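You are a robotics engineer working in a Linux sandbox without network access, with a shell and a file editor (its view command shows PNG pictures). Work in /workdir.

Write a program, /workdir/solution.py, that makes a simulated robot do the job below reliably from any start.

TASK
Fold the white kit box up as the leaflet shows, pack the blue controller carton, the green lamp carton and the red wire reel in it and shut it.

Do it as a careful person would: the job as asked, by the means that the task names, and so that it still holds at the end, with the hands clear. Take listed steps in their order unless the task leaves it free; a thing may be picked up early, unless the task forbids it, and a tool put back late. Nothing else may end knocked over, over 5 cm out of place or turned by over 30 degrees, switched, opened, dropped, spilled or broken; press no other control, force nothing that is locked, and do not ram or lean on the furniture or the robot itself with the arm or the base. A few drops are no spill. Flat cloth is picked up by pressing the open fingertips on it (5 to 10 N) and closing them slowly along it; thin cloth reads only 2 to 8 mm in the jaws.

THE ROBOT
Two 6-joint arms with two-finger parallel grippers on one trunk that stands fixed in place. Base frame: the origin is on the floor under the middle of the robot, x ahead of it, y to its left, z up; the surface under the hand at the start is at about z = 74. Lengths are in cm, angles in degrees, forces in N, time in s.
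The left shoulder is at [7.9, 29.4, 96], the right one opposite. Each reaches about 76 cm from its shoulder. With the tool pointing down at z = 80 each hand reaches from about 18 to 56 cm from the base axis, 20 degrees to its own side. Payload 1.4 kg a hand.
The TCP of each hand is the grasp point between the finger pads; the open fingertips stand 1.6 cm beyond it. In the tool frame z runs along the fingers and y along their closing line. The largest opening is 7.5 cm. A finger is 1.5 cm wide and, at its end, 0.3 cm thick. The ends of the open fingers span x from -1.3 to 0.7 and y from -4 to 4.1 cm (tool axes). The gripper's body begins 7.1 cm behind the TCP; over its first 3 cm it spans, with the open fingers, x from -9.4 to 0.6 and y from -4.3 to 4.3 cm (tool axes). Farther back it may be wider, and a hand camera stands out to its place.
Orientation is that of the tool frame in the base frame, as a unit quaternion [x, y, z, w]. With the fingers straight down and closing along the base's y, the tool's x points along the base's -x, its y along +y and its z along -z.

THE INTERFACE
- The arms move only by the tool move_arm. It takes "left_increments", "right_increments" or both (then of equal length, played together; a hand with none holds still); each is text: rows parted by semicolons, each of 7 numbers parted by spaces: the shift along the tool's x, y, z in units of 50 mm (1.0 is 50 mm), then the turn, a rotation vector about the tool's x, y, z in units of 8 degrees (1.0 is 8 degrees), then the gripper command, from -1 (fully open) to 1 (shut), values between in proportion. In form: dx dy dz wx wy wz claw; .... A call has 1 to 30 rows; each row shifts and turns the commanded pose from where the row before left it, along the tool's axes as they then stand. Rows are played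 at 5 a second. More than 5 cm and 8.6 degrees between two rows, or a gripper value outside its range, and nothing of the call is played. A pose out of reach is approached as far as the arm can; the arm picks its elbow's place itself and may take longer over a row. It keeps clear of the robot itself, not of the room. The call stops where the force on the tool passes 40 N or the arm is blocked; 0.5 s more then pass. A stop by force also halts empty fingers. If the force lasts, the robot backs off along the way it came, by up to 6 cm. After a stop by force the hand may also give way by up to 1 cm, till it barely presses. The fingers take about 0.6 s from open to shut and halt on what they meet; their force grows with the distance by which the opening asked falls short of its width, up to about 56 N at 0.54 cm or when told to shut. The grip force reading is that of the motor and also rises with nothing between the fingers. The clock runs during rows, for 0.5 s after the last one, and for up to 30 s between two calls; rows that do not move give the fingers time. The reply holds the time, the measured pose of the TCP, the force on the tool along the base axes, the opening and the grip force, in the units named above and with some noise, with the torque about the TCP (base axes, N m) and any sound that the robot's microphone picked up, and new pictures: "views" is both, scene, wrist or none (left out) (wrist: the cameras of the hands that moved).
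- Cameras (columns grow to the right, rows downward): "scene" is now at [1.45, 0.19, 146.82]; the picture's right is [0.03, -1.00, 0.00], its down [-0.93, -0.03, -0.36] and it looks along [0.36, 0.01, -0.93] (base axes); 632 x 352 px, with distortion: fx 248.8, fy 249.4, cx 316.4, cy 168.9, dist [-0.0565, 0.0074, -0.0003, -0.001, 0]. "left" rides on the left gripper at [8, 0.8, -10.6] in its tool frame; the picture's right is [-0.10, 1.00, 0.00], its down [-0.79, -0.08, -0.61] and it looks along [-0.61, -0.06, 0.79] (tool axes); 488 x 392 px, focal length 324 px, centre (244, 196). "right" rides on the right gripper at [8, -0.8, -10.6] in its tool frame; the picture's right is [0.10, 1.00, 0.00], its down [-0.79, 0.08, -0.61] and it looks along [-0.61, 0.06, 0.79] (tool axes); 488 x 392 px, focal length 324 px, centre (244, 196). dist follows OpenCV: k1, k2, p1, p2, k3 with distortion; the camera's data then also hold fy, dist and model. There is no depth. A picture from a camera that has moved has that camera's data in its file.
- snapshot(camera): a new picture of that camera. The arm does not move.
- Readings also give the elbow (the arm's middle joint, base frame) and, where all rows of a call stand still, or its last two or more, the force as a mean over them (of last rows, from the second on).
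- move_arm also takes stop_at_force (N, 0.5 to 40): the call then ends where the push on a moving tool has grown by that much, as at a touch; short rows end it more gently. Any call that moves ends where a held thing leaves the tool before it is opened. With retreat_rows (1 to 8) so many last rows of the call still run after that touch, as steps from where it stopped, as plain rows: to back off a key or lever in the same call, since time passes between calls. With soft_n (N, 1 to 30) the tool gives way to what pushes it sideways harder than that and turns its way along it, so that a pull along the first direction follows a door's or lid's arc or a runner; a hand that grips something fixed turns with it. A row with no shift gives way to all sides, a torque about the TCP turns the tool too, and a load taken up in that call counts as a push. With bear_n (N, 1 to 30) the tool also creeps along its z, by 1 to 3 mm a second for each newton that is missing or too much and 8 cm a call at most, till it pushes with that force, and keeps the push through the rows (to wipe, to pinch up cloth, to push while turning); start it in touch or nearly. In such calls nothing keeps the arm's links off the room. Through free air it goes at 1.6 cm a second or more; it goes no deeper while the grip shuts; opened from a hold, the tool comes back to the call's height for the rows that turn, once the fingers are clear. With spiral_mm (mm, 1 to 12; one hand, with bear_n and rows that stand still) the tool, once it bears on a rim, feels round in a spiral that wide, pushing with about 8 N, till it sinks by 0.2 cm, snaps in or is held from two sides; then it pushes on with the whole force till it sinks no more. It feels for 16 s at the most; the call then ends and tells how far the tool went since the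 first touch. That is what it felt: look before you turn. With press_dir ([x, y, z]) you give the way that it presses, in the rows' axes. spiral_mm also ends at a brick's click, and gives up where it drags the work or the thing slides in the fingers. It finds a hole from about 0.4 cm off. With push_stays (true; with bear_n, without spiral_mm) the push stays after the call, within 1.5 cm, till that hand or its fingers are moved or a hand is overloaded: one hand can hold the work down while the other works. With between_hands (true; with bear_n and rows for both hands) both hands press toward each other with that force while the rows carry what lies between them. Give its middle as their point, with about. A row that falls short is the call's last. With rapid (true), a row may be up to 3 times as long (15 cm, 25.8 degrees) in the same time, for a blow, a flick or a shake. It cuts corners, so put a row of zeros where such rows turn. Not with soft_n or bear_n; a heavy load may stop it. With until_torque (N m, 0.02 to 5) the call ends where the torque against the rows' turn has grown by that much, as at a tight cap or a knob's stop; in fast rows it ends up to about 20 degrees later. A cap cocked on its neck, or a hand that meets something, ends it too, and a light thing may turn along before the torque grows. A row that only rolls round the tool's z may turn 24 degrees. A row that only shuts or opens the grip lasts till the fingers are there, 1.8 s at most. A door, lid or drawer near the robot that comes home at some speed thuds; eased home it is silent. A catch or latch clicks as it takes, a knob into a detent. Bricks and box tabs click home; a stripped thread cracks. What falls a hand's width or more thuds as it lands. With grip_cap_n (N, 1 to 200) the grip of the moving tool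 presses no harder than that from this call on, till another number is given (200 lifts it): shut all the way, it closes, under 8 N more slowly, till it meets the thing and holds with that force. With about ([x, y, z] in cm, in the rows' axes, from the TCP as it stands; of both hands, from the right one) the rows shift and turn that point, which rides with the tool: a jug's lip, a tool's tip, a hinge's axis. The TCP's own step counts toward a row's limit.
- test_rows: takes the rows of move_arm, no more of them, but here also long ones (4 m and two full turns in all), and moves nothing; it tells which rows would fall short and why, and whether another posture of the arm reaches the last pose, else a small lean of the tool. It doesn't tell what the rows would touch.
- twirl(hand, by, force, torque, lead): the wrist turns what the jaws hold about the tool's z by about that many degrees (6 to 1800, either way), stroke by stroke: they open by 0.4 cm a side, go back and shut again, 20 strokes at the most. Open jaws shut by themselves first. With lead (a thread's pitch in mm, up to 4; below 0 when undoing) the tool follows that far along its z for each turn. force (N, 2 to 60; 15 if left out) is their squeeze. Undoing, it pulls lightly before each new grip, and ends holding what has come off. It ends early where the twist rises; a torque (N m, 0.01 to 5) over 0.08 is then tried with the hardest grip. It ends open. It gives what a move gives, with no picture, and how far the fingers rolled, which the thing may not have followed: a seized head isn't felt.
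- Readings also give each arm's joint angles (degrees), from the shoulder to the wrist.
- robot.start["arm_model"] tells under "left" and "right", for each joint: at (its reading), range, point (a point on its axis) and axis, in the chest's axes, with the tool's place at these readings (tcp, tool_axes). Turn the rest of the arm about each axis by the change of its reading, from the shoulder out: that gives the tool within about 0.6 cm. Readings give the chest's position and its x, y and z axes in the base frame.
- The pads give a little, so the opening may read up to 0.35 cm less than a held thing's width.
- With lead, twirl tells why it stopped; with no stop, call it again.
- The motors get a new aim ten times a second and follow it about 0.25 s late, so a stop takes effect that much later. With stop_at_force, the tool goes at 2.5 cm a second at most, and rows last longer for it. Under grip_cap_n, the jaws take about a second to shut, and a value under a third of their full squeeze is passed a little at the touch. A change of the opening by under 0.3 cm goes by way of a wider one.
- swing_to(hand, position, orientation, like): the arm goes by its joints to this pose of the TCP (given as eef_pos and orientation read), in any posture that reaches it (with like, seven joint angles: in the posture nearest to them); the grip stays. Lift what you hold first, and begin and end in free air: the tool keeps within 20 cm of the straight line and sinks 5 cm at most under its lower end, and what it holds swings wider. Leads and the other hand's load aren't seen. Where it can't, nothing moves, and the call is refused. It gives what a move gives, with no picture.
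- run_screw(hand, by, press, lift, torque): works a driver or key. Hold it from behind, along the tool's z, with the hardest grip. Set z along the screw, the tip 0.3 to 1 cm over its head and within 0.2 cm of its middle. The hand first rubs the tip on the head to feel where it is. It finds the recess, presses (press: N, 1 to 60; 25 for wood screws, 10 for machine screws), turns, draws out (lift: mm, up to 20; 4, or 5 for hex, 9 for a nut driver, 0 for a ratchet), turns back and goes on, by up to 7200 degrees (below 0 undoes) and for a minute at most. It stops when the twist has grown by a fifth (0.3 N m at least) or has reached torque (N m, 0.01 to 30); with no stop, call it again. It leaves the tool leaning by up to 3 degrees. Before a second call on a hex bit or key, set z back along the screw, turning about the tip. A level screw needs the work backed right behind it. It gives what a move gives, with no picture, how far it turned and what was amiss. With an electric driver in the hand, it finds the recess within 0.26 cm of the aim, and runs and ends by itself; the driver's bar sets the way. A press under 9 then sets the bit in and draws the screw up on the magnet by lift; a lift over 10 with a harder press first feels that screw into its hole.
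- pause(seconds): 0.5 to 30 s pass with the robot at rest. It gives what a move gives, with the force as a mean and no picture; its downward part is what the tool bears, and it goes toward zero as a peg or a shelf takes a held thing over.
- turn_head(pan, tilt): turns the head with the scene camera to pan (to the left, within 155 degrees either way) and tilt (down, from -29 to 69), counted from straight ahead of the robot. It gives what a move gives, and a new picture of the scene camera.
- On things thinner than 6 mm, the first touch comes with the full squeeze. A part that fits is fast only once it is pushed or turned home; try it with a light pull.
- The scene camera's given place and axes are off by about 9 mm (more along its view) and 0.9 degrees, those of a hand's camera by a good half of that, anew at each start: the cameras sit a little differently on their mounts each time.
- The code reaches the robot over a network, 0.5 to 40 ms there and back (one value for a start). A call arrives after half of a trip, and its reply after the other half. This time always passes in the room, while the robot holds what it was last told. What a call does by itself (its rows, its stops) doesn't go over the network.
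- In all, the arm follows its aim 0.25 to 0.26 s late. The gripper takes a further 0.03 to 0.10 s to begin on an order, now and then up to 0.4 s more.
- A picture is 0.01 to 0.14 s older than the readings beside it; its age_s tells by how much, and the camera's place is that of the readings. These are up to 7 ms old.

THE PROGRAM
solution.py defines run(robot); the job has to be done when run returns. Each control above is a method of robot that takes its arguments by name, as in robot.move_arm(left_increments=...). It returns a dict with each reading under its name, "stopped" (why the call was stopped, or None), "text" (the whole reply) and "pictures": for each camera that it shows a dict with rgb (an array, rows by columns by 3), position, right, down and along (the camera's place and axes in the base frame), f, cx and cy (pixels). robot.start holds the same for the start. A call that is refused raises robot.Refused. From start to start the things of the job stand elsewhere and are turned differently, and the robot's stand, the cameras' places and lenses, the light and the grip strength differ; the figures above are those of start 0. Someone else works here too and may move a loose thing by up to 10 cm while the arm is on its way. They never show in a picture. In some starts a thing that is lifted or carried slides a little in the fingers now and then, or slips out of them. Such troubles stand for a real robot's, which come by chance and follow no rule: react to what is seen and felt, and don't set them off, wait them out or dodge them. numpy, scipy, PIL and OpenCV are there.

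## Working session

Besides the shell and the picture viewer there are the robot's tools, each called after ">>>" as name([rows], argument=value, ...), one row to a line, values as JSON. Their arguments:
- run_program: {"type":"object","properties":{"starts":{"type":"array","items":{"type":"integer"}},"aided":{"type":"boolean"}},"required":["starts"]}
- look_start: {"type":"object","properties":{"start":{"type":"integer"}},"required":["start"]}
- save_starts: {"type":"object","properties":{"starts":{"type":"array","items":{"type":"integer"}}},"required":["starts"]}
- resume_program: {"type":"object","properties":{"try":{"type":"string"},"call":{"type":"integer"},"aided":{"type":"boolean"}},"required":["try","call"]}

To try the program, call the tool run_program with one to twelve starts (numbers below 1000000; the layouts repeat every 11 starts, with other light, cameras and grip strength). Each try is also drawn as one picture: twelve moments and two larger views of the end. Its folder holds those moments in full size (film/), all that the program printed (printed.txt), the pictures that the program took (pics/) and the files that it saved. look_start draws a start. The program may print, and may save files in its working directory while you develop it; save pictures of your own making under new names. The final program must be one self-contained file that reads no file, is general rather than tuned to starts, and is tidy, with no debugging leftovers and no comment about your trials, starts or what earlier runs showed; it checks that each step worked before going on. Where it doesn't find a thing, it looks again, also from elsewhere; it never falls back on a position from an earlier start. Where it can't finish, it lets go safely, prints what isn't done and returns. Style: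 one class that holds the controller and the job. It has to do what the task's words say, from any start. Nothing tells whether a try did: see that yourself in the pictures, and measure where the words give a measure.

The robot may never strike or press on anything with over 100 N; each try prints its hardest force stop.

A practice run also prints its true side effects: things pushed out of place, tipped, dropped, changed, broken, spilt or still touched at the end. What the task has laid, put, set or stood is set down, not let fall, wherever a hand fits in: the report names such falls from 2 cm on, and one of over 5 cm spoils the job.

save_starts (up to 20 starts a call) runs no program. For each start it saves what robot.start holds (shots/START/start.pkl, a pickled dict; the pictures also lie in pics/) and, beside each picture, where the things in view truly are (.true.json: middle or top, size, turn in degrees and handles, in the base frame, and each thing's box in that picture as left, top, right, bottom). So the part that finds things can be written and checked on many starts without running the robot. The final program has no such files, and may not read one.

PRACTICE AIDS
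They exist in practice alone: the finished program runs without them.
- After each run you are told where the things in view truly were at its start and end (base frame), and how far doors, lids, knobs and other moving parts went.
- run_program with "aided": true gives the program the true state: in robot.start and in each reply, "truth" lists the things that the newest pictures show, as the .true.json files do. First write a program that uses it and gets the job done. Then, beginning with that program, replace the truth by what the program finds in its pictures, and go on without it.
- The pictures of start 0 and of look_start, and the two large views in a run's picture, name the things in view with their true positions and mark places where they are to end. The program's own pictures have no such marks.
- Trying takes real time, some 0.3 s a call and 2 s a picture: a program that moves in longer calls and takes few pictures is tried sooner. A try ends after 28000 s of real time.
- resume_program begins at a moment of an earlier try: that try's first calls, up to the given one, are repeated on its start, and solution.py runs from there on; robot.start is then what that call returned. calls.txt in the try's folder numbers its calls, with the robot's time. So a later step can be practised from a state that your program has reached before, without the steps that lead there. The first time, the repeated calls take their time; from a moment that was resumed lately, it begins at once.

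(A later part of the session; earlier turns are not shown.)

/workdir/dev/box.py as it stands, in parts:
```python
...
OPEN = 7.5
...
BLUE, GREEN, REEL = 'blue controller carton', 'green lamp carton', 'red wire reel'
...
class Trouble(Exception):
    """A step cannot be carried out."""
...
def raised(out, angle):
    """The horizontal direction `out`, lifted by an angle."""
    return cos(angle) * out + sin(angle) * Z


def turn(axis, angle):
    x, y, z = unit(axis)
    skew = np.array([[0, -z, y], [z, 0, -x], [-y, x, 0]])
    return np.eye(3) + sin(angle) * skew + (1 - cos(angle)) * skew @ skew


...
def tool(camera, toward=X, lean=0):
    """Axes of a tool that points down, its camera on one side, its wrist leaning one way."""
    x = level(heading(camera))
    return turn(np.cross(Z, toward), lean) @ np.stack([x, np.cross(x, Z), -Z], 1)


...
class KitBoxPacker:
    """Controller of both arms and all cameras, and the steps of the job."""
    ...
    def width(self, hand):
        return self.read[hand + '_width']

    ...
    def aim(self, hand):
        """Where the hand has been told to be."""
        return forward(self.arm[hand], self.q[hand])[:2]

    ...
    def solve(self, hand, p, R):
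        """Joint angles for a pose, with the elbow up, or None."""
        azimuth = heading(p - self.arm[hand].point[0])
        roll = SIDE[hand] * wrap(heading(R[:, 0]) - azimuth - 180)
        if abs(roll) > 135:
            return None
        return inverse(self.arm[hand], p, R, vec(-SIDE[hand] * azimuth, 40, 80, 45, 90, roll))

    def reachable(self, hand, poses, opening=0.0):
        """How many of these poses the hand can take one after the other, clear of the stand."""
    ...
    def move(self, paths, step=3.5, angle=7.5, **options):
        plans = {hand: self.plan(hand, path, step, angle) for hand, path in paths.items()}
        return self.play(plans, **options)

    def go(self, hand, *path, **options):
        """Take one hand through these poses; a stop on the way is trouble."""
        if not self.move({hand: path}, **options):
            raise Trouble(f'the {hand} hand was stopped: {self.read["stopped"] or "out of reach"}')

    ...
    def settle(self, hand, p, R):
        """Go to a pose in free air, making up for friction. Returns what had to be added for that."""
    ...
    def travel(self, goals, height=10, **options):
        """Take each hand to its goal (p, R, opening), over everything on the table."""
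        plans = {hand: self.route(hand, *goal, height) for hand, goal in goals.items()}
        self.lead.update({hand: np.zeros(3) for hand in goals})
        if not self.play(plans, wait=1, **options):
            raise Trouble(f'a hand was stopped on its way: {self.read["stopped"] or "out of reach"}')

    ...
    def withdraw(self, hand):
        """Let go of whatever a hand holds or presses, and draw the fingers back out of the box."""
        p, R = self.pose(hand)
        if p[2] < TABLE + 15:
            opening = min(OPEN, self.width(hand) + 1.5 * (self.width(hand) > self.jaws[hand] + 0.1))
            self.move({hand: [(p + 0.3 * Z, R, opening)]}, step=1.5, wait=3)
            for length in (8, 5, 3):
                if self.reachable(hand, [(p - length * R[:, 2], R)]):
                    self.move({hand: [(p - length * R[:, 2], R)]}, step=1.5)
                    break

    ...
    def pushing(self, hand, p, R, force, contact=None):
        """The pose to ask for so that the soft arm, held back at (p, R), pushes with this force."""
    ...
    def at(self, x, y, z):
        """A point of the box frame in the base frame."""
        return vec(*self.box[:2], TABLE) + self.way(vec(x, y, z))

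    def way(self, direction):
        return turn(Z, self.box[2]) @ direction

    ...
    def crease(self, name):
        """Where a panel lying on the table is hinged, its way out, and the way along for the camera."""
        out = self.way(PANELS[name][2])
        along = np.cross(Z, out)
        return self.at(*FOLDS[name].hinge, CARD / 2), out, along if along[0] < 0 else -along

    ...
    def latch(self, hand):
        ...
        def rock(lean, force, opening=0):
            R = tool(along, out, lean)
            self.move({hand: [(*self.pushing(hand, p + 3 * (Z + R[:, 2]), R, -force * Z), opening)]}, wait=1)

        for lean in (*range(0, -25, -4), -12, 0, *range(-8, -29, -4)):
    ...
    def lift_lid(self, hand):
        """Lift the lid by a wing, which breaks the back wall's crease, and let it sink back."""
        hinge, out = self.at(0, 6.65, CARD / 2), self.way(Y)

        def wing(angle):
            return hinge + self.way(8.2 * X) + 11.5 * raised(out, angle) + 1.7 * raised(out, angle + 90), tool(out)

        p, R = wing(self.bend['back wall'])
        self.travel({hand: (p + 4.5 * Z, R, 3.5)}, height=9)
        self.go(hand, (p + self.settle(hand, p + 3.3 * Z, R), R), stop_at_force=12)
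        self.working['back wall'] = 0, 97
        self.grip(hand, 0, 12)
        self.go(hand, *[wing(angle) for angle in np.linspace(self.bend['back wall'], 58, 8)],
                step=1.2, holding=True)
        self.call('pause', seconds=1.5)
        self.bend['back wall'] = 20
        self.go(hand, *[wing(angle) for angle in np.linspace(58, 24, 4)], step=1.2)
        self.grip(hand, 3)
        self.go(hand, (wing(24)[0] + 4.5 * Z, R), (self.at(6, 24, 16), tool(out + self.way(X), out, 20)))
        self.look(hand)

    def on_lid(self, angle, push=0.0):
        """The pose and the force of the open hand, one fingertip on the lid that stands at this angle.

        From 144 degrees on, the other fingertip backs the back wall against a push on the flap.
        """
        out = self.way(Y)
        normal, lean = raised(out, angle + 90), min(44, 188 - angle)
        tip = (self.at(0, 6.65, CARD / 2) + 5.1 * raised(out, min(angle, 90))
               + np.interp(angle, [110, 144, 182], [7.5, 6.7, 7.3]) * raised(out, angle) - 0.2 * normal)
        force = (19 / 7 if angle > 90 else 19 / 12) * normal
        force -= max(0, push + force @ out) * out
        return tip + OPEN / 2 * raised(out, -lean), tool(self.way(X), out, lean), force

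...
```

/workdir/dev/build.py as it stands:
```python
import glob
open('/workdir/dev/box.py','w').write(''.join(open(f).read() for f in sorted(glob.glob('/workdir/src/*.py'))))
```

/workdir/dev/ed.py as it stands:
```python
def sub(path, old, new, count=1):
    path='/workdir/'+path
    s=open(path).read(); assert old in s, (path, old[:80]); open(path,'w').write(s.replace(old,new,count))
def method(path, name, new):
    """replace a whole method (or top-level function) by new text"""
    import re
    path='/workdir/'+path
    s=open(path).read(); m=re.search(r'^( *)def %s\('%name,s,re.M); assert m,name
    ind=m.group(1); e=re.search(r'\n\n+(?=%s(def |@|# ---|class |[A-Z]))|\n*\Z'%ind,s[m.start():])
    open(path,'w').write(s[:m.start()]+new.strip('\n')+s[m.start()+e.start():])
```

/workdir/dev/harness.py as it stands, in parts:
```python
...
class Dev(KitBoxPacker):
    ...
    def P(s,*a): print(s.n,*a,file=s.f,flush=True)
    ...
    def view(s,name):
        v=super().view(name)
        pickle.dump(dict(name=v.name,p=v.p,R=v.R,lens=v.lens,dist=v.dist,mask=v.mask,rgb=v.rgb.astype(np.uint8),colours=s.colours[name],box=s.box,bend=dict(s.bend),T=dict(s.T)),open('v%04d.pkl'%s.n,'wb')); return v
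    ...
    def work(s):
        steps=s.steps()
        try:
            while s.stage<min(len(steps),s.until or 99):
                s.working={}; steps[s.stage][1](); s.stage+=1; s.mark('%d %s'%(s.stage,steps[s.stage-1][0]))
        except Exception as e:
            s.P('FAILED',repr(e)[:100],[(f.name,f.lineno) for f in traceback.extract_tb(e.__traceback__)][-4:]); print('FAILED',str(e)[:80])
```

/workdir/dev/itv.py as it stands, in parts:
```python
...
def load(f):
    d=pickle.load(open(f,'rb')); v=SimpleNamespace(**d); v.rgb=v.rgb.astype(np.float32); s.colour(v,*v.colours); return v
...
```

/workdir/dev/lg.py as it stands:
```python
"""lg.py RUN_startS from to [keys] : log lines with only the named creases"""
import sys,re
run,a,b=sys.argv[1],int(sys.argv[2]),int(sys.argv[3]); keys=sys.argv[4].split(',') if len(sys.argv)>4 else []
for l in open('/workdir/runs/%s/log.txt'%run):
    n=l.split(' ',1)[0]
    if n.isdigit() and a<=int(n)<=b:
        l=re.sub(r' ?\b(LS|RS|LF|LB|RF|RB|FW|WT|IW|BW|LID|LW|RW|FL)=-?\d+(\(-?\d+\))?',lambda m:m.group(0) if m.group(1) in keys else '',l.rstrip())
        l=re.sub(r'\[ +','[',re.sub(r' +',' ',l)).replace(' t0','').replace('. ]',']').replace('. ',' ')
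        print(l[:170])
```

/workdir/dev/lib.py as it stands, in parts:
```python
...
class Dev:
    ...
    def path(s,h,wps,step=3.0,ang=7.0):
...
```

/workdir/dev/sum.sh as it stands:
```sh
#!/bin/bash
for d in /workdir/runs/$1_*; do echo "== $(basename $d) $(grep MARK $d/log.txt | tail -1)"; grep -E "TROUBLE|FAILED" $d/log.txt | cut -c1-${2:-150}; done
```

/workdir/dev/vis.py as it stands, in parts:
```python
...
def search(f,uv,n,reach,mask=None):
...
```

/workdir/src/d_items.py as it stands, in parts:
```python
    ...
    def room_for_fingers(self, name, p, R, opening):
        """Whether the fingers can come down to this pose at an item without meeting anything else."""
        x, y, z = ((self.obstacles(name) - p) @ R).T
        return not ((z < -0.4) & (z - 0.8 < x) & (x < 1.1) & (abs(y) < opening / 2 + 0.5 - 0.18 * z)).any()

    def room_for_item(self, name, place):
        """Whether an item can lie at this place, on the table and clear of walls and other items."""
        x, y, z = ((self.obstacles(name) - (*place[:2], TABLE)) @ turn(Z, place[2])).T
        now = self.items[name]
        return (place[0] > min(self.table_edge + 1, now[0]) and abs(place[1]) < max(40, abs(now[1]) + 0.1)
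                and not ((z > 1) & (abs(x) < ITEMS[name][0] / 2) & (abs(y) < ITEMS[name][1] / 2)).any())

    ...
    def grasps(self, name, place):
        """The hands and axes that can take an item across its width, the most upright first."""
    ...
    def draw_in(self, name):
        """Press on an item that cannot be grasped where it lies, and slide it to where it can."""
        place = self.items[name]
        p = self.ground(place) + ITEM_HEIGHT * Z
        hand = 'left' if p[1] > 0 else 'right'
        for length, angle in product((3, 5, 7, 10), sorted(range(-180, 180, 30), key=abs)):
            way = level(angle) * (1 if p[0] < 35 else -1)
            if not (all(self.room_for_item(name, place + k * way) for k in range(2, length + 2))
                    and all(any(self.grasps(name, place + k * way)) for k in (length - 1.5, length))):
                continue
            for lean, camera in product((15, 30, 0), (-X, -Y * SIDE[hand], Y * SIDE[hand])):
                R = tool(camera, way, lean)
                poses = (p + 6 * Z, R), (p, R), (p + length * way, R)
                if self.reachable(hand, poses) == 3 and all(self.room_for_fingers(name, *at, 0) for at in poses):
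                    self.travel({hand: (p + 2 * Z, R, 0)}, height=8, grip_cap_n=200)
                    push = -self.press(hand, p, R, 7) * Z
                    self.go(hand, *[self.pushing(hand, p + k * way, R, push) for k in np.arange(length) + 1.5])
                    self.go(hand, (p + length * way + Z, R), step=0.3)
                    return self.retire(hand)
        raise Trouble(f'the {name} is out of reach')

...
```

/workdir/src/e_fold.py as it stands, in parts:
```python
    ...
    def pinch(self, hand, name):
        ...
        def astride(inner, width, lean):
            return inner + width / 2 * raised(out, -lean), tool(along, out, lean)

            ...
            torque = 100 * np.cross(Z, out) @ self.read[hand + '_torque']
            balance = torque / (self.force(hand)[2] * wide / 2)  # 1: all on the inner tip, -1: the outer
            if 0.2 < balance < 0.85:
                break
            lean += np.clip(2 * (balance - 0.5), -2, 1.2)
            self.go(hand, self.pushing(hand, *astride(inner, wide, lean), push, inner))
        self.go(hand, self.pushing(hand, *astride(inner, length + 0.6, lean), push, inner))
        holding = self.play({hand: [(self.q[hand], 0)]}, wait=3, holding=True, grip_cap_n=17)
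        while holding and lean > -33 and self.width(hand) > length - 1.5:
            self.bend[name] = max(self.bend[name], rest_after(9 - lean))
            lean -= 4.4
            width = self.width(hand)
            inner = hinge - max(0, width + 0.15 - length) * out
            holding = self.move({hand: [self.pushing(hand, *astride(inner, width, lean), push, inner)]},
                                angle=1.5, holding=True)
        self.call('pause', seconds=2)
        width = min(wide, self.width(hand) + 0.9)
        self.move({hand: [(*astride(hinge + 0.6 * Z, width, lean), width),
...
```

```bash
cd /workdir; dev/sum.sh 078 170; grep -H -A1 "40 N\|passed 40\|force on the tool" runs/078_*/log.txt | grep -v "hardest\|^--" | sed -E 's/ (LF|LB|RF|RB|BW|LID)=-?[0-9]+//g; s/runs.078_start//; s/.log.txt//' | cut -c1-130 | head -40
```

```text
== 078_start36 979 MARK 13 shut the lid clock 1546.3 real 1566
83 TROUBLE the red wire reel is not between the fingers ['clear_table', 'park', 'pick']
== 078_start37 961 MARK 13 shut the lid clock 1495.1 real 1535
== 078_start38 969 MARK 13 shut the lid clock 1545.5 real 1573
57 TROUBLE the red wire reel is not between the fingers ['clear_table', 'park', 'pick']
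== 078_start39 893 MARK 13 shut the lid clock 1438.6 real 1485
== 078_start40 970 MARK 13 shut the lid clock 1566.4 real 1594
== 078_start41 928 MARK 13 shut the lid clock 1477.1 real 1533
272 TROUBLE the right hand cannot reach [ 36.1 -10.   77.2] ['fold_side', 'fold_up', 'pinch', 'move', 'plan']
== 078_start42 881 MARK 13 shut the lid clock 1432.8 real 1496
== 078_start43 948 MARK 13 shut the lid clock 1493.4 real 1554
== 078_start44 936 MARK 13 shut the lid clock 1492.2 real 1533
793 TROUBLE the blue controller carton is not between the fingers ['pack', 'pick']
== 078_start45 979 MARK 13 shut the lid clock 1557.2 real 1651
892 TROUBLE the right hand is held back ['shut_lid', 'swing_lid', 'steer']
922 TROUBLE the right hand is held back ['shut_lid', 'swing_lid', 'steer']
== 078_start46 1039 MARK 13 shut the lid clock 1640.8 real 1712
570 TROUBLE the left hand cannot reach [37.2  8.8 76.8] ['fold_front', 'latch', 'rock', 'pushing']
== 078_start47 933 MARK 13 shut the lid clock 1504.4 real 1577
36:270   ! stopped in row 3 (right hand): the force on the tool passed its limit at 40 N (the readings are from after the stop); t
36-270 fold_up/pinch r[10.7 -0.2  1.2] F[0 0 6] w5.1 LS=86 RS=8 B36.9,1.4,-90 t0
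37:179   ! stopped in row 1 (left hand): the force on the tool passed its limit at 40 N (the readings are from after the stop); th
37-179 fold_up/pinch l[-10.9  -0.1  -0.1] F[-1  1  8] w5.5  B36.5,-0.5,-91 t0
38:172   ! stopped in row 1 (left hand): the force on the tool passed its limit at 40 N (the readings are from after the stop); th
38-172 fold_up/pinch l[-10.9  -0.2   0. ] F[1 3 6] w5.8  B36.7,-0.2,-94 t0
38:250   ! stopped in row 1 (right hand): the force on the tool passed its limit at 40 N (the readings are from after the stop); t
38-250 fold_up/pinch r[11.  -0.2 -0.2] F[0 2 5] w5.7 LS=86 B36.6,-0.8,-93 t0
41:115   ! stopped in row 18 (left hand): the force on the tool passed its limit at 40 N (the readings are from after the stop); t
41-115 line_up/slide l[ -1.5 -13.    0.4] F[ 1 -1  2] w0.0  B39.0,3.7,-44 t0
42:180   ! stopped in row 1 (left hand): the force on the tool passed its limit at 40 N (the readings are from after the stop); th
42-180 fold_up/pinch l[-11.1  -0.1  -0. ] F[-1  0  2] w6.0  B36.8,0.8,-88 t0
43:169   ! stopped in row 1 (left hand): the force on the tool passed its limit at 40 N (the readings are from after the stop); th
43-169 fold_up/pinch l[-11.3  -0.2  -0.1] F[-1  3  6] w6.4  B37.1,0.1,-88 t0
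44:171   ! stopped in row 1 (left hand): the force on the tool passed its limit at 40 N (the readings are from after the stop); th
44-171 fold_up/pinch l[-11.   -0.1  -0.1] F[0 4 6] w5.7  B36.6,0.0,-92 t0
44:187   ! stopped in row 1 (left hand): the force on the tool passed its limit at 40 N (the readings are from after the stop); th
44-187 fold_up/pinch l[-10.9  -0.2  -0.1] F[-1  1  7] w5.7  B36.6,-0.1,-92 t0
44:265   ! stopped in row 1 (right hand): the force on the tool passed its limit at 40 N (the readings are from after the stop); t
44-265 fold_up/pinch r[10.9 -0.1 -0.1] F[0 3 5] w5.5 LS=85 B36.4,-0.5,-92 t0
44:283   ! stopped in row 1 (right hand): the force on the tool passed its limit at 40 N (the readings are from after the stop); t
44-283 fold_up/pinch r[11.2 -0.1 -0.1] F[2 2 6] w6.4 LS=85 B36.4,-0.2,-92 t0
46:571   ! stopped in row 2 (left hand): the force on the tool passed its limit at 40 N (the readings are from after the stop); th
46-571 back_off/withdraw l[-0.2 -5.   1. ] F[ 3 -2  2] w3.5 LS=90 RS=89 FW=90 WT=84 IW=95 B36.7,0.2,179 t0
```

```bash
cd /workdir; python3 dev/lg.py 078_start45 878 898 BW,LID,LW,RW,LS,RS,LB,RB | grep -v hardest | cut -c1-150 | tail -14; echo; python3 dev/lg.py 078_start45 917 924 BW,LID,LW,RW | grep -v hardest | cut -c1-150;  echo; python3 dev/lg.py 078_start45 945 956 BW,LID,LW,RW | grep -v hardest | cut -c1-150; grep -E "look|MARK" runs/078_start45/log.txt | awk '$1>690 && $1<800' | grep -oE "^[0-9]+ |(LW|RW)=[0-9]+(\([0-9]+\))?|MARK [0-9]+" | tr '\n' ' '
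```

```text
887 follow/steer r[0.1 9.3 10.3] F[4 2 0] w7.5 LS=89 RS=89 LB=90 RB=90 BW=88 LID=7 LW=92 RW=89 B36.0,0.9,179
888 follow/steer r[0.1 8 10.3] F[2 2 1] w7.5 LS=89 RS=89 LB=90 RB=90 BW=90 LID=12 LW=92 RW=89 B36.0,0.9,179
889 follow/steer r[0.1 6.6 9.9] F[3 3 2] w7.5 LS=89 RS=89 LB=90 RB=90 BW=90 LID=22 LW=92 RW=89 B36.0,0.9,179
890 follow/steer r[0.1 5.2 9] F[3 2 2] w7.5 LS=89 RS=89 LB=90 RB=90 BW=90 LID=34 LW=92 RW=89 B36.0,0.9,179
891 follow/steer r[0.1 4.4 8.2] F[2 0 3] w7.5 LS=89 RS=89 LB=90 RB=90 BW=90 LID=42 LW=92 RW=89 B36.0,0.9,179
892 swing_lid/steer r[0.1 4.1 7.6] F[1 12 18] w7.4 LS=89 RS=89 LB=92 RB=92 BW=91 LID=45 LW=92 RW=89 B36.0,0.9,179
892 TROUBLE the right hand is held back ['shut_lid', 'swing_lid', 'steer']
892 <lambda> r[0.1 4.1 7.6] F[1 12 18] w7.4 LS=89 RS=89 LB=92 RB=92 BW=91 LID=45 LW=92 RW=89 B36.0,0.9,179
893 back_off/withdraw r[-0 4.1 8] F[-1 3 -1] w7.5 LS=89 RS=89 LB=94 RB=94 BW=91 LID=45 LW=92 RW=89 B36.0,0.9,179
894 back_off/withdraw r[-0.4 9.8 13] F[0 1 -2] w7.5 LS=89 RS=89 LB=94 RB=94 BW=72 LID=28 LW=92 RW=89 B36.0,0.9,179
895 back_off/withdraw l[0.4 -5.9 5.4] F[-4 -4 6] w0.0 LS=89 RS=89 LB=94 RB=94 BW=72 LID=27 LW=92 RW=89 B36.0,0.8,179
896 back_off/withdraw l[0.3 -10.4 11.1] F[0 0 -2] w0.0 LS=89 RS=89 LB=88 RB=88 BW=72 LID=27 LW=92 RW=89 B36.0,0.8,179
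897 retire/travel LS=89 RS=89 LB=88 RB=88 BW=72 LID=27 LW=92 RW=89 B36.0,0.8,179
898 retire/travel LS=89 RS=89 LB=86 RB=88 BW=47 LID=21 LW=92 RW=89 B36.0,0.8,179

917 follow/steer r[-0 9.3 10.5] F[3 2 0] w7.5 BW=76 LID=26 LW=92 RW=89 B36.0,0.7,179
918 follow/steer r[-0.1 8 10.5] F[3 2 1] w7.5 BW=81 LID=28 LW=92 RW=89 B36.0,0.7,179
919 follow/steer r[-0 6.5 10.1] F[0 0 1] w7.5 BW=85 LID=31 LW=92 RW=89 B36.0,0.7,179
920 follow/steer r[0 5.3 9.1] F[2 1 2] w7.5 BW=90 LID=34 LW=92 RW=89 B36.0,0.7,179
921 follow/steer r[0.1 4.7 8.1] F[2 2 3] w7.5 BW=90 LID=42 LW=92 RW=89 B36.0,0.7,179
922 swing_lid/steer r[0.1 4.2 7.7] F[2 16 22] w7.5 BW=91 LID=45 LW=92 RW=89 B36.0,0.7,179
922 TROUBLE the right hand is held back ['shut_lid', 'swing_lid', 'steer']
922 <lambda> r[0.1 4.2 7.7] F[2 16 22] w7.5 BW=91 LID=45 LW=92 RW=89 B36.0,0.7,179
923 back_off/withdraw r[0 4.3 8] F[-2 2 0] w7.5 BW=91 LID=45 LW=92 RW=89 B36.0,0.7,179
924 back_off/withdraw r[-0.2 10 13.1] F[0 0 -2] w7.5 BW=71 LID=29 LW=92 RW=89 B36.0,0.7,179

945 follow/steer r[0.2 13.7 9.3] F[-2 1 -1] w7.5 BW=58 LID=23 LW=92 RW=89 B36.0,0.5,179
946 follow/steer r[0.2 11.6 10] F[0 1 -3] w7.5 BW=67 LID=25 LW=92 RW=89 B36.0,0.5,179
947 follow/steer r[-0 9.4 10.5] F[2 2 1] w7.5 BW=75 LID=27 LW=92 RW=89 B36.0,0.5,179
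948 follow/steer r[-0 7.9 10.5] F[3 1 1] w7.5 BW=81 LID=28 LW=92 RW=89 B36.0,0.5,179
949 follow/steer r[0 6.5 10] F[3 0 2] w7.5 BW=85 LID=32 LW=92 RW=89 B36.0,0.5,179
950 follow/steer r[-0.1 5.3 9.1] F[0 2 3] w7.5 BW=90 LID=34 LW=92 RW=89 B36.0,0.5,179
951 follow/steer r[0 4.6 8.2] F[1 2 3] w7.5 BW=90 LID=42 LW=92 RW=89 B36.0,0.5,179
952 swing_lid/steer r[-0 4.2 7] F[0 2 5] w7.5 BW=90 LID=50 LW=92 RW=89 B36.0,0.4,179
953 shut_lid/tuck l[0.1 -11 12.4] F[-1 0 -2] w0.0 BW=90 LID=51 LW=92 RW=89 B36.0,0.5,179
954 tuck/settle l[0.6 -6.5 12.8] F[3 -1 1] w0.0 BW=90 LID=51 LW=92 RW=89 B36.0,0.5,179
955 tuck/settle l[-0.2 -6.3 13] F[3 0 0] w0.0 BW=90 LID=51 LW=92 RW=89 B36.0,0.5,179
956 tuck/steer l[0 -6.6 11.3] F[0 0 1] w0.0 r[-0.2 3.5 6.5] F[3 1 3] w7.5 BW=90 LID=56 LW=92 RW=89 B36.0,1.0,180
691  RW=97 713  RW=97 LW=17 718  RW=95 LW=18 744  RW=97 LW=92 746  MARK 9 747  RW=97(95) LW=93 754  RW=98(95) LW=93 762  RW=98(95) LW=95(92) 776  RW=98(95) LW=96(92) 787  MARK 10 788  RW=97 LW=97(92) 
```

```bash
cd /workdir; for a in "36 76 84" "38 50 58" "44 786 794"; do set -- $a; echo == $1; awk -v a=$2 -v b=$3 '$1>=a && $1<=b+12' runs/078_start$1/log.txt | grep -E "item|pick/|TROUBLE" | sed -E 's/ (LS|RS|LF|LB|RF|RB|FW|WT|IW|LW|RW|FL)=-?[0-9]+//g' | cut -c1-110 | head -9; done; python3 dev/lg.py 078_start41 110 118 FW | grep -v hardest | cut -c1-150; python3 dev/lg.py 078_start46 560 574 FW,WT | grep -v hardest | cut -c1-120
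```

```text
== 36
76 item blue s [29.  37.7  0.7] err [ 0.5 -0.4 -0.3]
76 item gree s [ 28.8 -38.4 184. ] err [-0.5 -0.7  2. ]
76 item red  s [ 54.8 -16.2   0. ] err [-0.3 -0.8  0. ]
77 pick/travel r[24.1  5.2  6.7] F[0 0 2] w7.5  B40.3,4.3,-65 t0
79 item red  r [ 55.  -16.1   0. ] err [-0.1 -0.7  0. ]
80 pick/settle r[24.   5.2  3. ] F[1 0 1] w7.5  B40.3,4.3,-65 t0
81 pick/settle r[24.   5.3  2.7] F[-1 -6  0] w7.5  B40.3,4.3,-65 t0
83 pick/grip r[24.   5.2  0.1] F[0 3 0] w0.0  B40.3,4.3,-65 t0
83 TROUBLE the red wire reel is not between the fingers ['clear_table', 'park', 'pick']
== 38
51 item blue s [37.3 39.2 74.9] err [-0.1  0.3  3.9]
51 item gree s [ 31.8 -10.2 172.6] err [0.1 0.1 4.6]
51 item red  s [ 46.2 -22.4   0. ] err [0.1 0.3 0. ]
52 pick/travel r[25.2 14.   6.6] F[0 0 2] w7.5  B43.0,6.1,-113 t0
54 item red  r [ 46.  -22.5   0. ] err [-0.1  0.2  0. ]
55 pick/settle r[25.5 13.9  2.9] F[-1  0  1] w7.5  B43.0,6.1,-113 t0
57 pick/grip r[25.3 13.9  0.5] F[0 1 0] w0.0  B43.0,6.1,-113 t0
57 TROUBLE the red wire reel is not between the fingers ['clear_table', 'park', 'pick']
61 item blue s [37.3 39.3 75.6] err [-0.1  0.4  4.6]
== 44
786 item blue s [32.6 38.   1.1] err [-0.3  0.3  2.1]
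786 item gree s [ 40.5 -37.9   3.3] err [0.2 0.3 3.3]
786 item red  s [ 32.3 -38.    0. ] err [0.2 0.3 0. ]
787 pick/travel l[  3.6 -36.    6.7] F[0 0 1] w7.5 B35.8,1.7,178 t0
789 item blue l [32.6 38.1 -0.8] err [-0.3  0.4  0.2]
790 pick/settle l[  3.5 -36.    2.9] F[0 0 1] w7.5 B35.8,1.7,178 t0
791 pick/settle l[  3.6 -36.1   2.8] F[1 1 1] w7.5 B35.8,1.7,178 t0
793 pick/grip l[  3.5 -36.1   0.4] F[0 0 1] w0.1 B35.8,1.7,178 t0
793 TROUBLE the blue controller carton is not between the fingers ['pack', 'pick']
110 item blue r [45.8 -38.1 -1.6] err [1.1 -0.5 -1.6]
110 item red r [37.8 -38 0] err [0.6 -0.6 0]
111 slide/travel l[-3.9 -1.5 2.7] F[0 -1 2] w0.0 B45.1,12.5,-46
112 slide/press l[-4 -1.5 0.6] F[0 -1 2] w0.0 B45.1,12.5,-46
113 slide/press l[-4 -1.5 0.2] F[-2 0 4] w0.0 B45.1,12.5,-46
114 slide/press l[-4.1 -1.5 0.1] F[-2 -1 11] w0.0 B45.1,12.5,-46
115 ! stopped in row 18 (left hand): the force on the tool passed its limit at 40 N (the readings are from after the stop); the commanded pose is now 
115 line_up/slide l[-1.5 -13 0.4] F[1 -1 2] w0.0 B39.0,3.7,-44
116 line_up/slide l[-1.6 -12.6 1.1] F[-2 -1 1] w0.0 B39.0,3.7,-44
117 retire/travel B39.0,3.7,-44
118 look 0.93 box [39.4 3.3 -43.7] err [0.4 -0.4 0.3]
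560 fold_front/roll_over l[-0.1 -5 2.3] F[-2 3 1] w1.8 FW=89 WT=92 B36.6,1.1,-180
561 roll_over/grip l[-0.1 -5 2.3] F[1 0 2] w1.7 FW=89 WT=90 B36.6,1.1,-180
562 latch/rock l[0 -4.9 2] F[0 -4 26] w1.7 FW=89 WT=90 B36.7,1.1,-180
563 latch/rock l[0.1 -4.7 2] F[-2 -4 26] w1.7 FW=90 WT=84 B36.7,1.1,-180
564 latch/rock l[0.1 -4.7 2] F[-1 -6 24] w1.8 FW=91 WT=83 B36.7,1.1,-180
565 latch/rock l[0.1 -4.7 1.9] F[0 -9 24] w2.0 FW=91 WT=82 B36.7,1.1,-180
566 latch/rock l[0.1 -4.2 1.9] F[0 -8 24] w2.1 FW=91 WT=82 B36.7,0.5,180
567 latch/rock l[0.2 -4.7 1.7] F[-5 1 23] w1.5 FW=90 WT=77 B36.6,0.2,180
568 ! heard: click, click
568 latch/rock l[0.1 -4.7 1.7] F[0 -5 23] w1.7 FW=90 WT=81 B36.6,0.2,180
569 latch/rock l[0.1 -4.8 1.7] F[0 -5 24] w1.9 FW=90 WT=83 B36.6,0.2,180
570 latch/rock l[0.2 -4.8 1.6] F[-3 -3 24] w2.0 FW=90 WT=84 B36.6,0.2,180
570 TROUBLE the left hand cannot reach [37.2 8.8 76.8] ['fold_front', 'latch', 'rock', 'pushing']
570 <lambda> l[0.2 -4.8 1.6] F[-3 -3 24] w2.0 FW=90 WT=84 B36.6,0.2,180
571 ! stopped in row 2 (left hand): the force on the tool passed its limit at 40 N (the readings are from after the stop
571 back_off/withdraw l[-0.2 -5 1] F[3 -2 2] w3.5 FW=90 WT=84 B36.7,0.2,179
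572 retire/travel FW=90 WT=84 B36.6,0.2,179
573 look 0.90 box [37.3 0.1 179.1] err [0.7 -0.1 0.1] FW=88 WT=48(84)
574 retire/travel FW=90 WT=84 B36.6,0.2,179
```

```bash
cd /workdir; for s in 36 37 39 40 43 45 47; do echo -n "$s: "; awk '/MARK 9/{f=1} f' runs/078_start$s/log.txt | grep -v look | grep -E "RW=" | awk '{match($0,/RW=[0-9]+/); w=substr($0,RSTART+3,RLENGTH-3); match($0,/LW=[0-9]+/); l=substr($0,RSTART+3,RLENGTH-3); if(w"/"l!=p) printf "%s:%s/%s ", $2,w,l; p=w"/"l}'; echo; done; for s in 36 37 38 39 40 41 42 43 44 46 47; do grep "swing_lid/steer" runs/078_start$s/log.txt | tail -1 | grep -oE "F\[[^]]*\]|LID=[0-9]+" | tr '\n' ' '; done; python3 dev/lg.py 078_start45 858 876 BW,LID,RW | grep -v hardest | cut -c1-120
```

```text
36: approach/travel:95/95 lift_lid/grip:90/95 shut_lid/lift_lid:88/95 shut_lid/lift_lid:90/95 press_lid/steer:90/94 
37: approach/travel:93/94 lift_lid/grip:91/94 shut_lid/lift_lid:88/94 shut_lid/lift_lid:89/94 shut_lid/tuck:89/93 
39: approach/travel:95/94 lift_lid/grip:90/94 shut_lid/lift_lid:89/94 shut_lid/lift_lid:90/94 
40: approach/travel:91/96 lift_lid/grip:90/96 shut_lid/lift_lid:89/96 shut_lid/lift_lid:90/96 shut_lid/swing_lid:89/96 press_lid/steer:89/95 
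43: approach/travel:93/92 lift_lid/grip:90/92 shut_lid/lift_lid:89/92 shut_lid/lift_lid:90/92 press_lid/steer:90/91 
45: approach/travel:95/92 lift_lid/grip:90/92 shut_lid/lift_lid:88/92 shut_lid/lift_lid:89/92 shut_lid/tuck:89/91 
47: approach/travel:93/95 lift_lid/grip:90/95 shut_lid/lift_lid:88/95 shut_lid/lift_lid:90/95 press_lid/steer:90/94 
F[2 4 6] LID=49 F[2 5 6] LID=51 F[1 3 4] LID=49 F[0 2 5] LID=51 F[0 4 6] LID=50 F[2 5 6] LID=51 F[2 4 6] LID=51 F[-1  2  5] LID=50 F[1 2 4] LID=49 F[0 4 4] LID=55 F[2 5 7] LID=51 858 lift_lid/settle r[8.3 18.2 5.3] F[-1 1 2] w3.5 RW=95 B36.1,1.2,178
859 shut_lid/lift_lid r[8.4 18.3 2.1] F[1 1 2] w3.5 RW=95 B36.1,1.2,178
860 lift_lid/grip r[8.2 18.2 2] F[1 0 2] w0.3 RW=90 B36.1,1.2,178
861 shut_lid/lift_lid r[8.1 11 10.6] F[1 3 -9] w0.3 BW=60 LID=-7 RW=88 B36.1,1.1,179 t1
862 shut_lid/lift_lid l[-2.9 2.1 1.7] F[-1 -2 18] w0.0 r[8.1 11 10.6] F[1 2 -7] w0.3 BW=61 LID=-7 RW=88 B36.1,1.1,179 t1
863 shut_lid/lift_lid r[8.1 16 6.6] F[0 -1 2] w0.3 BW=21 LID=9 RW=89 B36.1,1.0,179
864 lift_lid/grip r[8.2 16.3 6.6] F[0 1 1] w3.0 BW=22 RW=89 B36.1,1.0,179
865 shut_lid/lift_lid BW=22 RW=89 B36.1,1.0,179
868 look r 0.57 box [35.6 1.7 -180.5] err [-0.5 0.7 0.5] BW=20 RW=94(89)
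869 shut_lid/lift_off l[-2.8 2.2 2.2] F[-3 1 -2] w0.0 BW=22 RW=89 B36.1,1.0,179
870 shut_lid/lift_off l[-2.7 1 7.7] F[0 0 -2] w0.0 BW=22 RW=89 B36.1,1.0,179
871 retire/travel BW=22 RW=89 B36.1,1.0,179
872 approach/travel l[0.4 -7.4 10.8] F[0 0 2] w0.0 BW=22 RW=89 B36.1,1.0,179
875 look l 0.69 box [35.5 1.7 -180.6] err [-0.6 0.7 0.4] BW=21 RW=93(89)
876 hold/settle l[0.4 -6.3 6.5] F[0 0 2] w0.0 BW=22 RW=89 B36.1,1.0,179
```

```bash
cd /workdir; cat > /tmp/e.py <<'E'
import sys; sys.path.insert(0,'/workdir/dev')
from ed import *
sub('src/h_lid.py',"""            return hinge + self.way(8.2 * X) + 11.5 * raised(out, angle) + 1.7 * raised(out, angle + 90), tool(out)
""","""            inward = turn(raised(out, angle), -8)  # so that the wing is left leaning in, not out
            p = hinge + self.way(8.2 * X) + 11.5 * raised(out, angle) + inward @ (1.7 * raised(out, angle + 90))
            return p, inward @ tool(out)
""")
sub('src/h_lid.py',"np.interp(angle, [110, 144, 182], [7.5, 6.7, 7.3])","np.interp(angle, [110, 134, 144, 182], [7.5, 6.2, 6.7, 7.3])")
sub('src/h_lid.py',"""        self.travel({hand: (p + 4.5 * Z, R, 3.5)}, height=9)
        self.go(hand, (p + self.settle(hand, p + 3.3 * Z, R), R), stop_at_force=12)
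""","""        self.travel({hand: (p - 4.5 * R[:, 2], R, 3.5)}, height=9)
        self.go(hand, (p + self.settle(hand, p - 3.3 * R[:, 2], R), R), stop_at_force=12)
""")
sub('src/h_lid.py',"""        self.go(hand, (wing(24)[0] + 4.5 * Z, R), (self.at(6, 24, 16), tool(out + self.way(X), out, 20)))
""","""        p, R = wing(24)
        self.go(hand, (p - 4.5 * R[:, 2], R), (self.at(6, 24, 16), tool(out + self.way(X), out, 20)))
""")
sub('src/f_wall.py',"""            self.move({hand: [(*self.pushing(hand, p + 3 * (Z + R[:, 2]), R, -force * Z), opening)]}, wait=1)
""","""            with suppress(Trouble):  # at the end of the wrist's range
                self.move({hand: [(*self.pushing(hand, p + 3 * (Z + R[:, 2]), R, -force * Z), opening)]}, wait=1)
""")
sub('src/b_motion.py',"""            self.move({hand: [(p + 0.3 * Z, R, opening)]}, step=1.5, wait=3)
""","""            self.move({hand: [(p + 0.3 * Z, R)]}, step=1.5)
            self.move({hand: [(p + 0.3 * Z, R, opening)]}, wait=3)
""")
E
python3 /tmp/e.py; python3 dev/build.py; cat > /tmp/i.py <<'E'
import sys,glob,pickle,re,time; sys.path.insert(0,'/workdir/dev')
from box import *
np.set_printoptions(precision=1,suppress=True)
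def ck(r,m):
    n=int(re.search(r'^(\d+) MARK %d '%m,open(f'runs/{r}/log.txt').read(),re.M).group(1))
    s=KitBoxPacker.__new__(KitBoxPacker); s.__dict__.update(pickle.load(open(f'runs/{r}/ck{n:04d}.pkl','rb'))); return s
s=ck('078_start45',12); out=s.way(Y)
R=turn(raised(out,0),-8)@tool(out); print('up of hand in box frame',(-R[:,2])@turn(Z,s.box[2]), (turn(raised(out,0),-8)@Z)@turn(Z,s.box[2]))
for r in ('075_start26','078_start41','078_start36','078_start40'):
    s=ck(r,2); hinge,out,along=s.crease('right side'); print(r,s.arm['right'].low,s.arm['right'].high)
    for lean in (-20,-28,-32,-36):
        R=tool(along,out,lean); p=hinge+2.6*raised(out,-lean); q=s.solve('right',p,R); print('  ',lean,q,s.reachable('right',[(p,R)]))
E
python3 /tmp/i.py
```

```text
up of hand in box frame [-0.1  0.   1. ] [-0.1  0.   1. ]
075_start26 [-147.  -87.    3.  -87.    3. -117.] [172. 117. 174.  87. 177. 117.]
   -20 [ 36.   55.4  75.9  64.2 105.   38.2] 1
   -28 [ 38.4  61.9  65.2  74.7 110.4  42.4] 1
   -32 [ 39.5  65.8  58.8  80.6 112.8  44.6] 1
   -36 None 0
078_start41 [-147.  -87.    3.  -87.    3. -117.] [172. 117. 174.  87. 177. 117.]
   -20 [ 36.8  53.8  79.2  61.3 104.1  37.2] 1
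   -28 [ 39.3  59.9  69.3  71.3 109.5  41.4] 1
   -32 [ 40.4  63.5  63.5  76.9 112.   43.7] 1
   -36 [ 41.5  67.6  57.   82.9 114.3  46. ] 1
078_start36 [-147.  -87.    3.  -87.    3. -117.] [172. 117. 174.  87. 177. 117.]
   -20 [ 36.6  54.1  77.6  61.  104.9  38. ] 1
   -28 [ 39.1  60.3  67.5  71.1 110.3  42.2] 1
   -32 [ 40.2  64.1  61.5  76.8 112.8  44.5] 1
   -36 [ 41.3  68.3  54.7  83.  115.1  46.9] 1
078_start40 [-147.  -87.    3.  -87.    3. -117.] [172. 117. 174.  87. 177. 117.]
   -20 [ 35.1  52.   82.3  59.7 105.   38.2] 1
   -28 [ 37.7  57.7  73.3  69.2 110.5  42.5] 1
   -32 [ 38.9  61.1  68.1  74.4 113.1  44.9] 1
   -36 [ 40.   64.9  62.3  80.  115.5  47.3] 1
```

```bash
cd /workdir; cat > /tmp/e.py <<'E'
import sys; sys.path.insert(0,'/workdir/dev')
from ed import *
sub('src/e_fold.py',"""        while holding and lean > -33 and self.width(hand) > length - 1.5:
""","""        while (holding and lean > -33 and self.width(hand) > length - 1.5
               and self.solve(hand, *astride(hinge + 0.9 * Z, wide, lean - 4.4)) is not None):
""")
E
python3 /tmp/e.py; python3 dev/build.py; cat >> dev/harness.py <<'E'
class Dropper(Dev):
    """lets items go on the way into the box: drops = {name: [(x, y in box frame), ...]}"""
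    drops={}
    def travel(s,goals,height=10,**kw):
        name=sys._getframe(1).f_locals.get('name')
        if s.carrying and sys._getframe(1).f_code.co_name=='pack' and s.drops.get(name):
            (hand,(p,R,o)),=goals.items(); x,y,spin=s.drops[name].pop(0)
            super().travel({hand:(s.at(x,y,6.9),turn(Z,spin)@R,0)},height); s.carrying=None
            s.move({hand:[(*s.aim(hand),OPEN)]},wait=4); s.view('scene'); t=s.T[name]
            s.P('DROPPED',name[:4],(x,y),'->',((np.array(t['centre'])-s.at(0,0,0))@turn(Z,s.box[2])).round(1),'tilt',t['tilt'],'yaw',t['yaw'])
            raise Trouble('simulated slip')
        return super().travel(goals,height,**kw)
E
cat > solution.py <<'E'
import sys; sys.path.insert(0,'/workdir/dev')
from harness import *
def run(robot):
    s=Dropper(robot); s.verbose=True; s.watch=['back wall','lid','right wing','left wing','flap']
    s.drops={BLUE:[(0,-2,20),(0,-7.5,0)],GREEN:[(1,15,-20),(-1,-1,0)],REEL:[(0,22,0),(1,-2,0)]}
    s.work()
E
grep "MARK 9\|MARK 12" runs/078_start45/log.txt
```

```text
746 MARK 9 fold the left wing clock 1195.2 real 1284
843 MARK 12 pack the red wire reel clock 1328.5 real 1397
```

>>> resume_program(try="078_start45", call=746, aided=true)

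```text
start 45: the program ran to its end; ended at 1373 s after 136 calls; force stops 0; side effects: blue controller carton was let fall 4 cm into its place; green lamp carton was let fall 4 cm into its place; picture: runs/079_start45/film.png
truly, at the start (base frame, cm): white kit box middle [33.1, 9.7, 74.1], turned -116.0 degrees; blue controller carton middle [40.9, 30.2, 74.9], turned -129.0 degrees; white kit box inside top [33.2, 9.6, 74.3], turned -116.0 degrees; green lamp carton middle [27.9, -28.6, 74.9], turned 153.0 degrees; red wire reel middle [37.9, -25.3, 74.9], turned -120.0 degrees; white kit box left side middle [38.0, 19.8, 74.1], turned to -0.0 degrees (shut 90.0, open 0.0); white kit box left front ear middle [29.7, 23.8, 74.1], turned to -0.0 degrees (shut 90.0, open 0.0); white kit box left back ear middle [46.2, 15.8, 74.1], turned to 0.0 degrees (shut 90.0, open 0.0); white kit box right back ear middle [36.4, -4.4, 74.1], turned to 0.0 degrees (shut 90.0, open 0.0); white kit box right lid wing middle [45.0, -7.4, 74.1], turned to 0.0 degrees (shut 90.0, open 0.0); white kit box front wall middle [24.8, 13.8, 74.1], turned to -0.0 degrees (shut 90.0, open 0.0); white kit box back wall middle [41.4, 5.7, 74.1], turned to -0.0 degrees (shut 90.0, open 0.0); white kit box wall top middle [22.2, 15.0, 74.1], turned to -0.0 degrees (shut 90.0, open 0.0); white kit box inner wall middle [19.6, 16.3, 74.1], turned to -0.0 degrees (shut 90.0, open 0.0); white kit box right side middle [28.2, -0.4, 74.1], turned to -0.0 degrees (shut 90.0, open 0.0); white kit box left lid wing middle [53.9, 10.8, 74.1], turned to 0.0 degrees (shut 90.0, open 0.0)
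truly, at the end (base frame, cm): white kit box middle [36.3, 1.2, 74.1], turned 178.0 degrees; blue controller carton middle [40.1, 0.7, 75.2], turned -92.0 degrees; white kit box inside top [36.3, 1.0, 74.3], turned 178.0 degrees; green lamp carton middle [36.6, 2.3, 76.6], turned 178.0 degrees; red wire reel middle [37.8, -38.5, 74.9], turned -131.0 degrees; white kit box lid flap middle [35.4, -24.0, 76.0], turned to 59.5 degrees (shut 90.0, open 0.0); white kit box right lid wing middle [27.6, -16.8, 76.0], turned to 94.8 degrees (shut 90.0, open 0.0); white kit box lid middle [35.7, -16.8, 74.2], turned to 0.0 degrees (shut 90.0, open 0.0); white kit box left lid wing middle [43.8, -17.3, 76.0], turned to 91.6 degrees (shut 90.0, open 0.0); white kit box wall top middle [36.5, 7.5, 79.3], turned to 83.2 degrees (shut 90.0, open 0.0); white kit box front wall middle [36.5, 7.8, 76.7], turned to 89.5 degrees (shut 90.0, open 0.0); white kit box inner wall middle [36.5, 7.1, 76.8], turned to 95.9 degrees (shut 90.0, open 0.0); white kit box back wall middle [36.0, -8.1, 74.1], turned to 0.0 degrees (shut 90.0, open 0.0); white kit box right back ear middle [30.2, -5.1, 76.8], turned to 87.3 degrees (shut 90.0, open 0.0); white kit box left back ear middle [41.9, -5.7, 76.7], turned to 83.9 degrees (shut 90.0, open 0.0); white kit box right side middle [27.6, 1.5, 76.7], turned to 88.9 degrees (shut 90.0, open 0.0)
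truly, parts that move: white kit box left side turns from 90 (shut) to 0 (open) degrees: -0 at the start, -0 to 151.8 on the way, 90.2 at the end; white kit box left front ear turns from 90 (shut) to 0 (open) degrees: -0 at the start, -47.4 to 156.2 on the way, 89.6 at the end; white kit box left back ear turns from 90 (shut) to 0 (open) degrees: 0 at the start, -47.4 to 152.2 on the way, 83.9 at the end; white kit box right back ear turns from 90 (shut) to 0 (open) degrees: 0 at the start, -45 to 159.3 on the way, 87.3 at the end; white kit box right lid wing turns from 90 (shut) to 0 (open) degrees: 0 at the start, 0 to 165.3 on the way, 94.8 at the end; white kit box front wall turns from 90 (shut) to 0 (open) degrees: -0 at the start, -0.3 to 90.8 on the way, 89.5 at the end; white kit box back wall turns from 90 (shut) to 0 (open) degrees: -0 at the start, -2.7 to 0.7 on the way, 0 at the end; white kit box wall top turns from 90 (shut) to 0 (open) degrees: -0 at the start, -0.2 to 92.1 on the way, 83.2 at the end
FAILED the green lamp carton is out of reach
```

```bash
cd /workdir; grep -E "DROPPED|TROUBLE|MARK|FAILED|item (blue|gree)|draw_in" runs/079_start45/log.txt | sed -E 's/ (LW|RW|FL)=-?[0-9]+//g' | cut -c1-120 | awk '!(/item/ && seen[$3 $4 $5 $6]++)' | head -50; ls runs/079_start45/v*.pkl | tail -2
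```

```text
748 item blue s [28.9 38.   0.9] err [-0.7  0.9  0.9]
748 item gree s [ 28.7 -37.5  -1.1] err [-0.2  0.7 -0.1]
768 item blue l [29.  37.9  0.3] err [-0.6  0.8  0.3]
775 DROPPED blue (0, -2) -> [-0.3 -0.8  1.2] tilt 0 yaw 106.0
775 TROUBLE simulated slip ['pack', 'travel']
781 item blue s [ 35.8   3.3 106.5] err [-0.2  0.8  0.5]
786 item blue l [ 35.6   3.2 106.8] err [-0.4  0.7  0.8]
793 DROPPED blue (0, -7.5) -> [ -0.1 -12.7   0.9] tilt 180 yaw -92.0
793 TROUBLE simulated slip ['pack', 'travel']
799 item blue s [35.6 15.2 87.7] err [-0.5  0.7 -0.3]
804 item blue l [35.6 15.3 88. ] err [-0.5  0.8  0. ]
814 item blue l [39.6  1.4 87.6] err [-0.3  0.9  0.6]
821 item blue l [39.7  1.5 88.2] err [-0.4  0.8  0.2]
823 MARK 10 pack the blue controller carton clock 1306.0 real 95
830 item gree r [ 28.9 -37.8  -1.3] err [-0.   0.4 -0.3]
837 DROPPED gree (1, 15) -> [ 0.7 15.6  1.2] tilt 0 yaw 159.0
837 TROUBLE simulated slip ['pack', 'travel']
843 item gree s [ 34.5 -13.1 -17.6] err [-0.1  0.6  3.4]
846 item gree r [ 34.5 -13.1 -21.5] err [-0.1  0.6 -0.5]
853 DROPPED gree (-1, -1) -> [-0.9 -0.5  2.6] tilt 26 yaw 178.0
853 TROUBLE simulated slip ['pack', 'travel']
859 item gree s [36.6  3.1  0.8] err [0.  0.8 2.8]
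866 TROUBLE the green lamp carton is out of reach ['pack', 'pick', 'draw_in']
870 TROUBLE the green lamp carton is out of reach ['pack', 'pick', 'draw_in']
874 TROUBLE the green lamp carton is out of reach ['pack', 'pick', 'draw_in']
878 TROUBLE the green lamp carton is out of reach ['pack', 'pick', 'draw_in']
882 TROUBLE the green lamp carton is out of reach ['pack', 'pick', 'draw_in']
882 FAILED Trouble('the green lamp carton is out of reach') [('logged', 56), ('pack', 1636), ('pick', 1097), ('draw_in',
runs/079_start45/v0880.pkl
runs/079_start45/v0882.pkl
```

```bash
cd /workdir; cat > /tmp/e.py <<'E'
import sys; sys.path.insert(0,'/workdir/dev')
from ed import *
sub('src/d_items.py',"""            if not (all(self.room_for_item(name, place + k * way) for k in range(2, length + 2))
                    and all(any(self.grasps(name, place + k * way)) for k in (length - 1.5, length))):
                continue
""","""            room = [self.room_for_item(name, place + k * way) for k in range(1, length + 2)]
            if not (room == sorted(room) and all(room[-3:])  # it may begin on top of something
                    and all(any(self.grasps(name, place + k * way)) for k in (length - 1.5, length))):
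                continue
""")
sub('src/d_items.py',"""                poses = (p + 6 * Z, R), (p, R), (p + length * way, R)
                if self.reachable(hand, poses) == 3 and all(self.room_for_fingers(name, *at, 0) for at in poses):
""","""                if (self.reachable(hand, [(p + 6 * Z, R), (p, R), (p + length * way, R)]) == 3
                        and all(self.room_for_fingers(name, p + k * way + Z / 4, R, 0) for k in range(length + 1))):
""")
sub('src/d_items.py',"self.travel({hand: (p + 2 * Z, R, 0)}, height=8, grip_cap_n=200)","self.travel({hand: (p + 3 * Z, R, 0)}, height=8, grip_cap_n=200)")
sub('src/d_items.py',"product((3, 5, 7, 10), sorted","product((3, 4, 5, 7, 10), sorted")
E
python3 /tmp/e.py; python3 dev/build.py; sed -i 's/s.drops={.*/s.drops={GREEN:[(-1,-1,0),(3,6.6,0)],REEL:[(0,22,0),(1,-2,0),(3,-6,0)]}/' solution.py; cat solution.py
```

```text
import sys; sys.path.insert(0,'/workdir/dev')
from harness import *
def run(robot):
    s=Dropper(robot); s.verbose=True; s.watch=['back wall','lid','right wing','left wing','flap']
    s.drops={GREEN:[(-1,-1,0),(3,6.6,0)],REEL:[(0,22,0),(1,-2,0),(3,-6,0)]}
    s.work()
```

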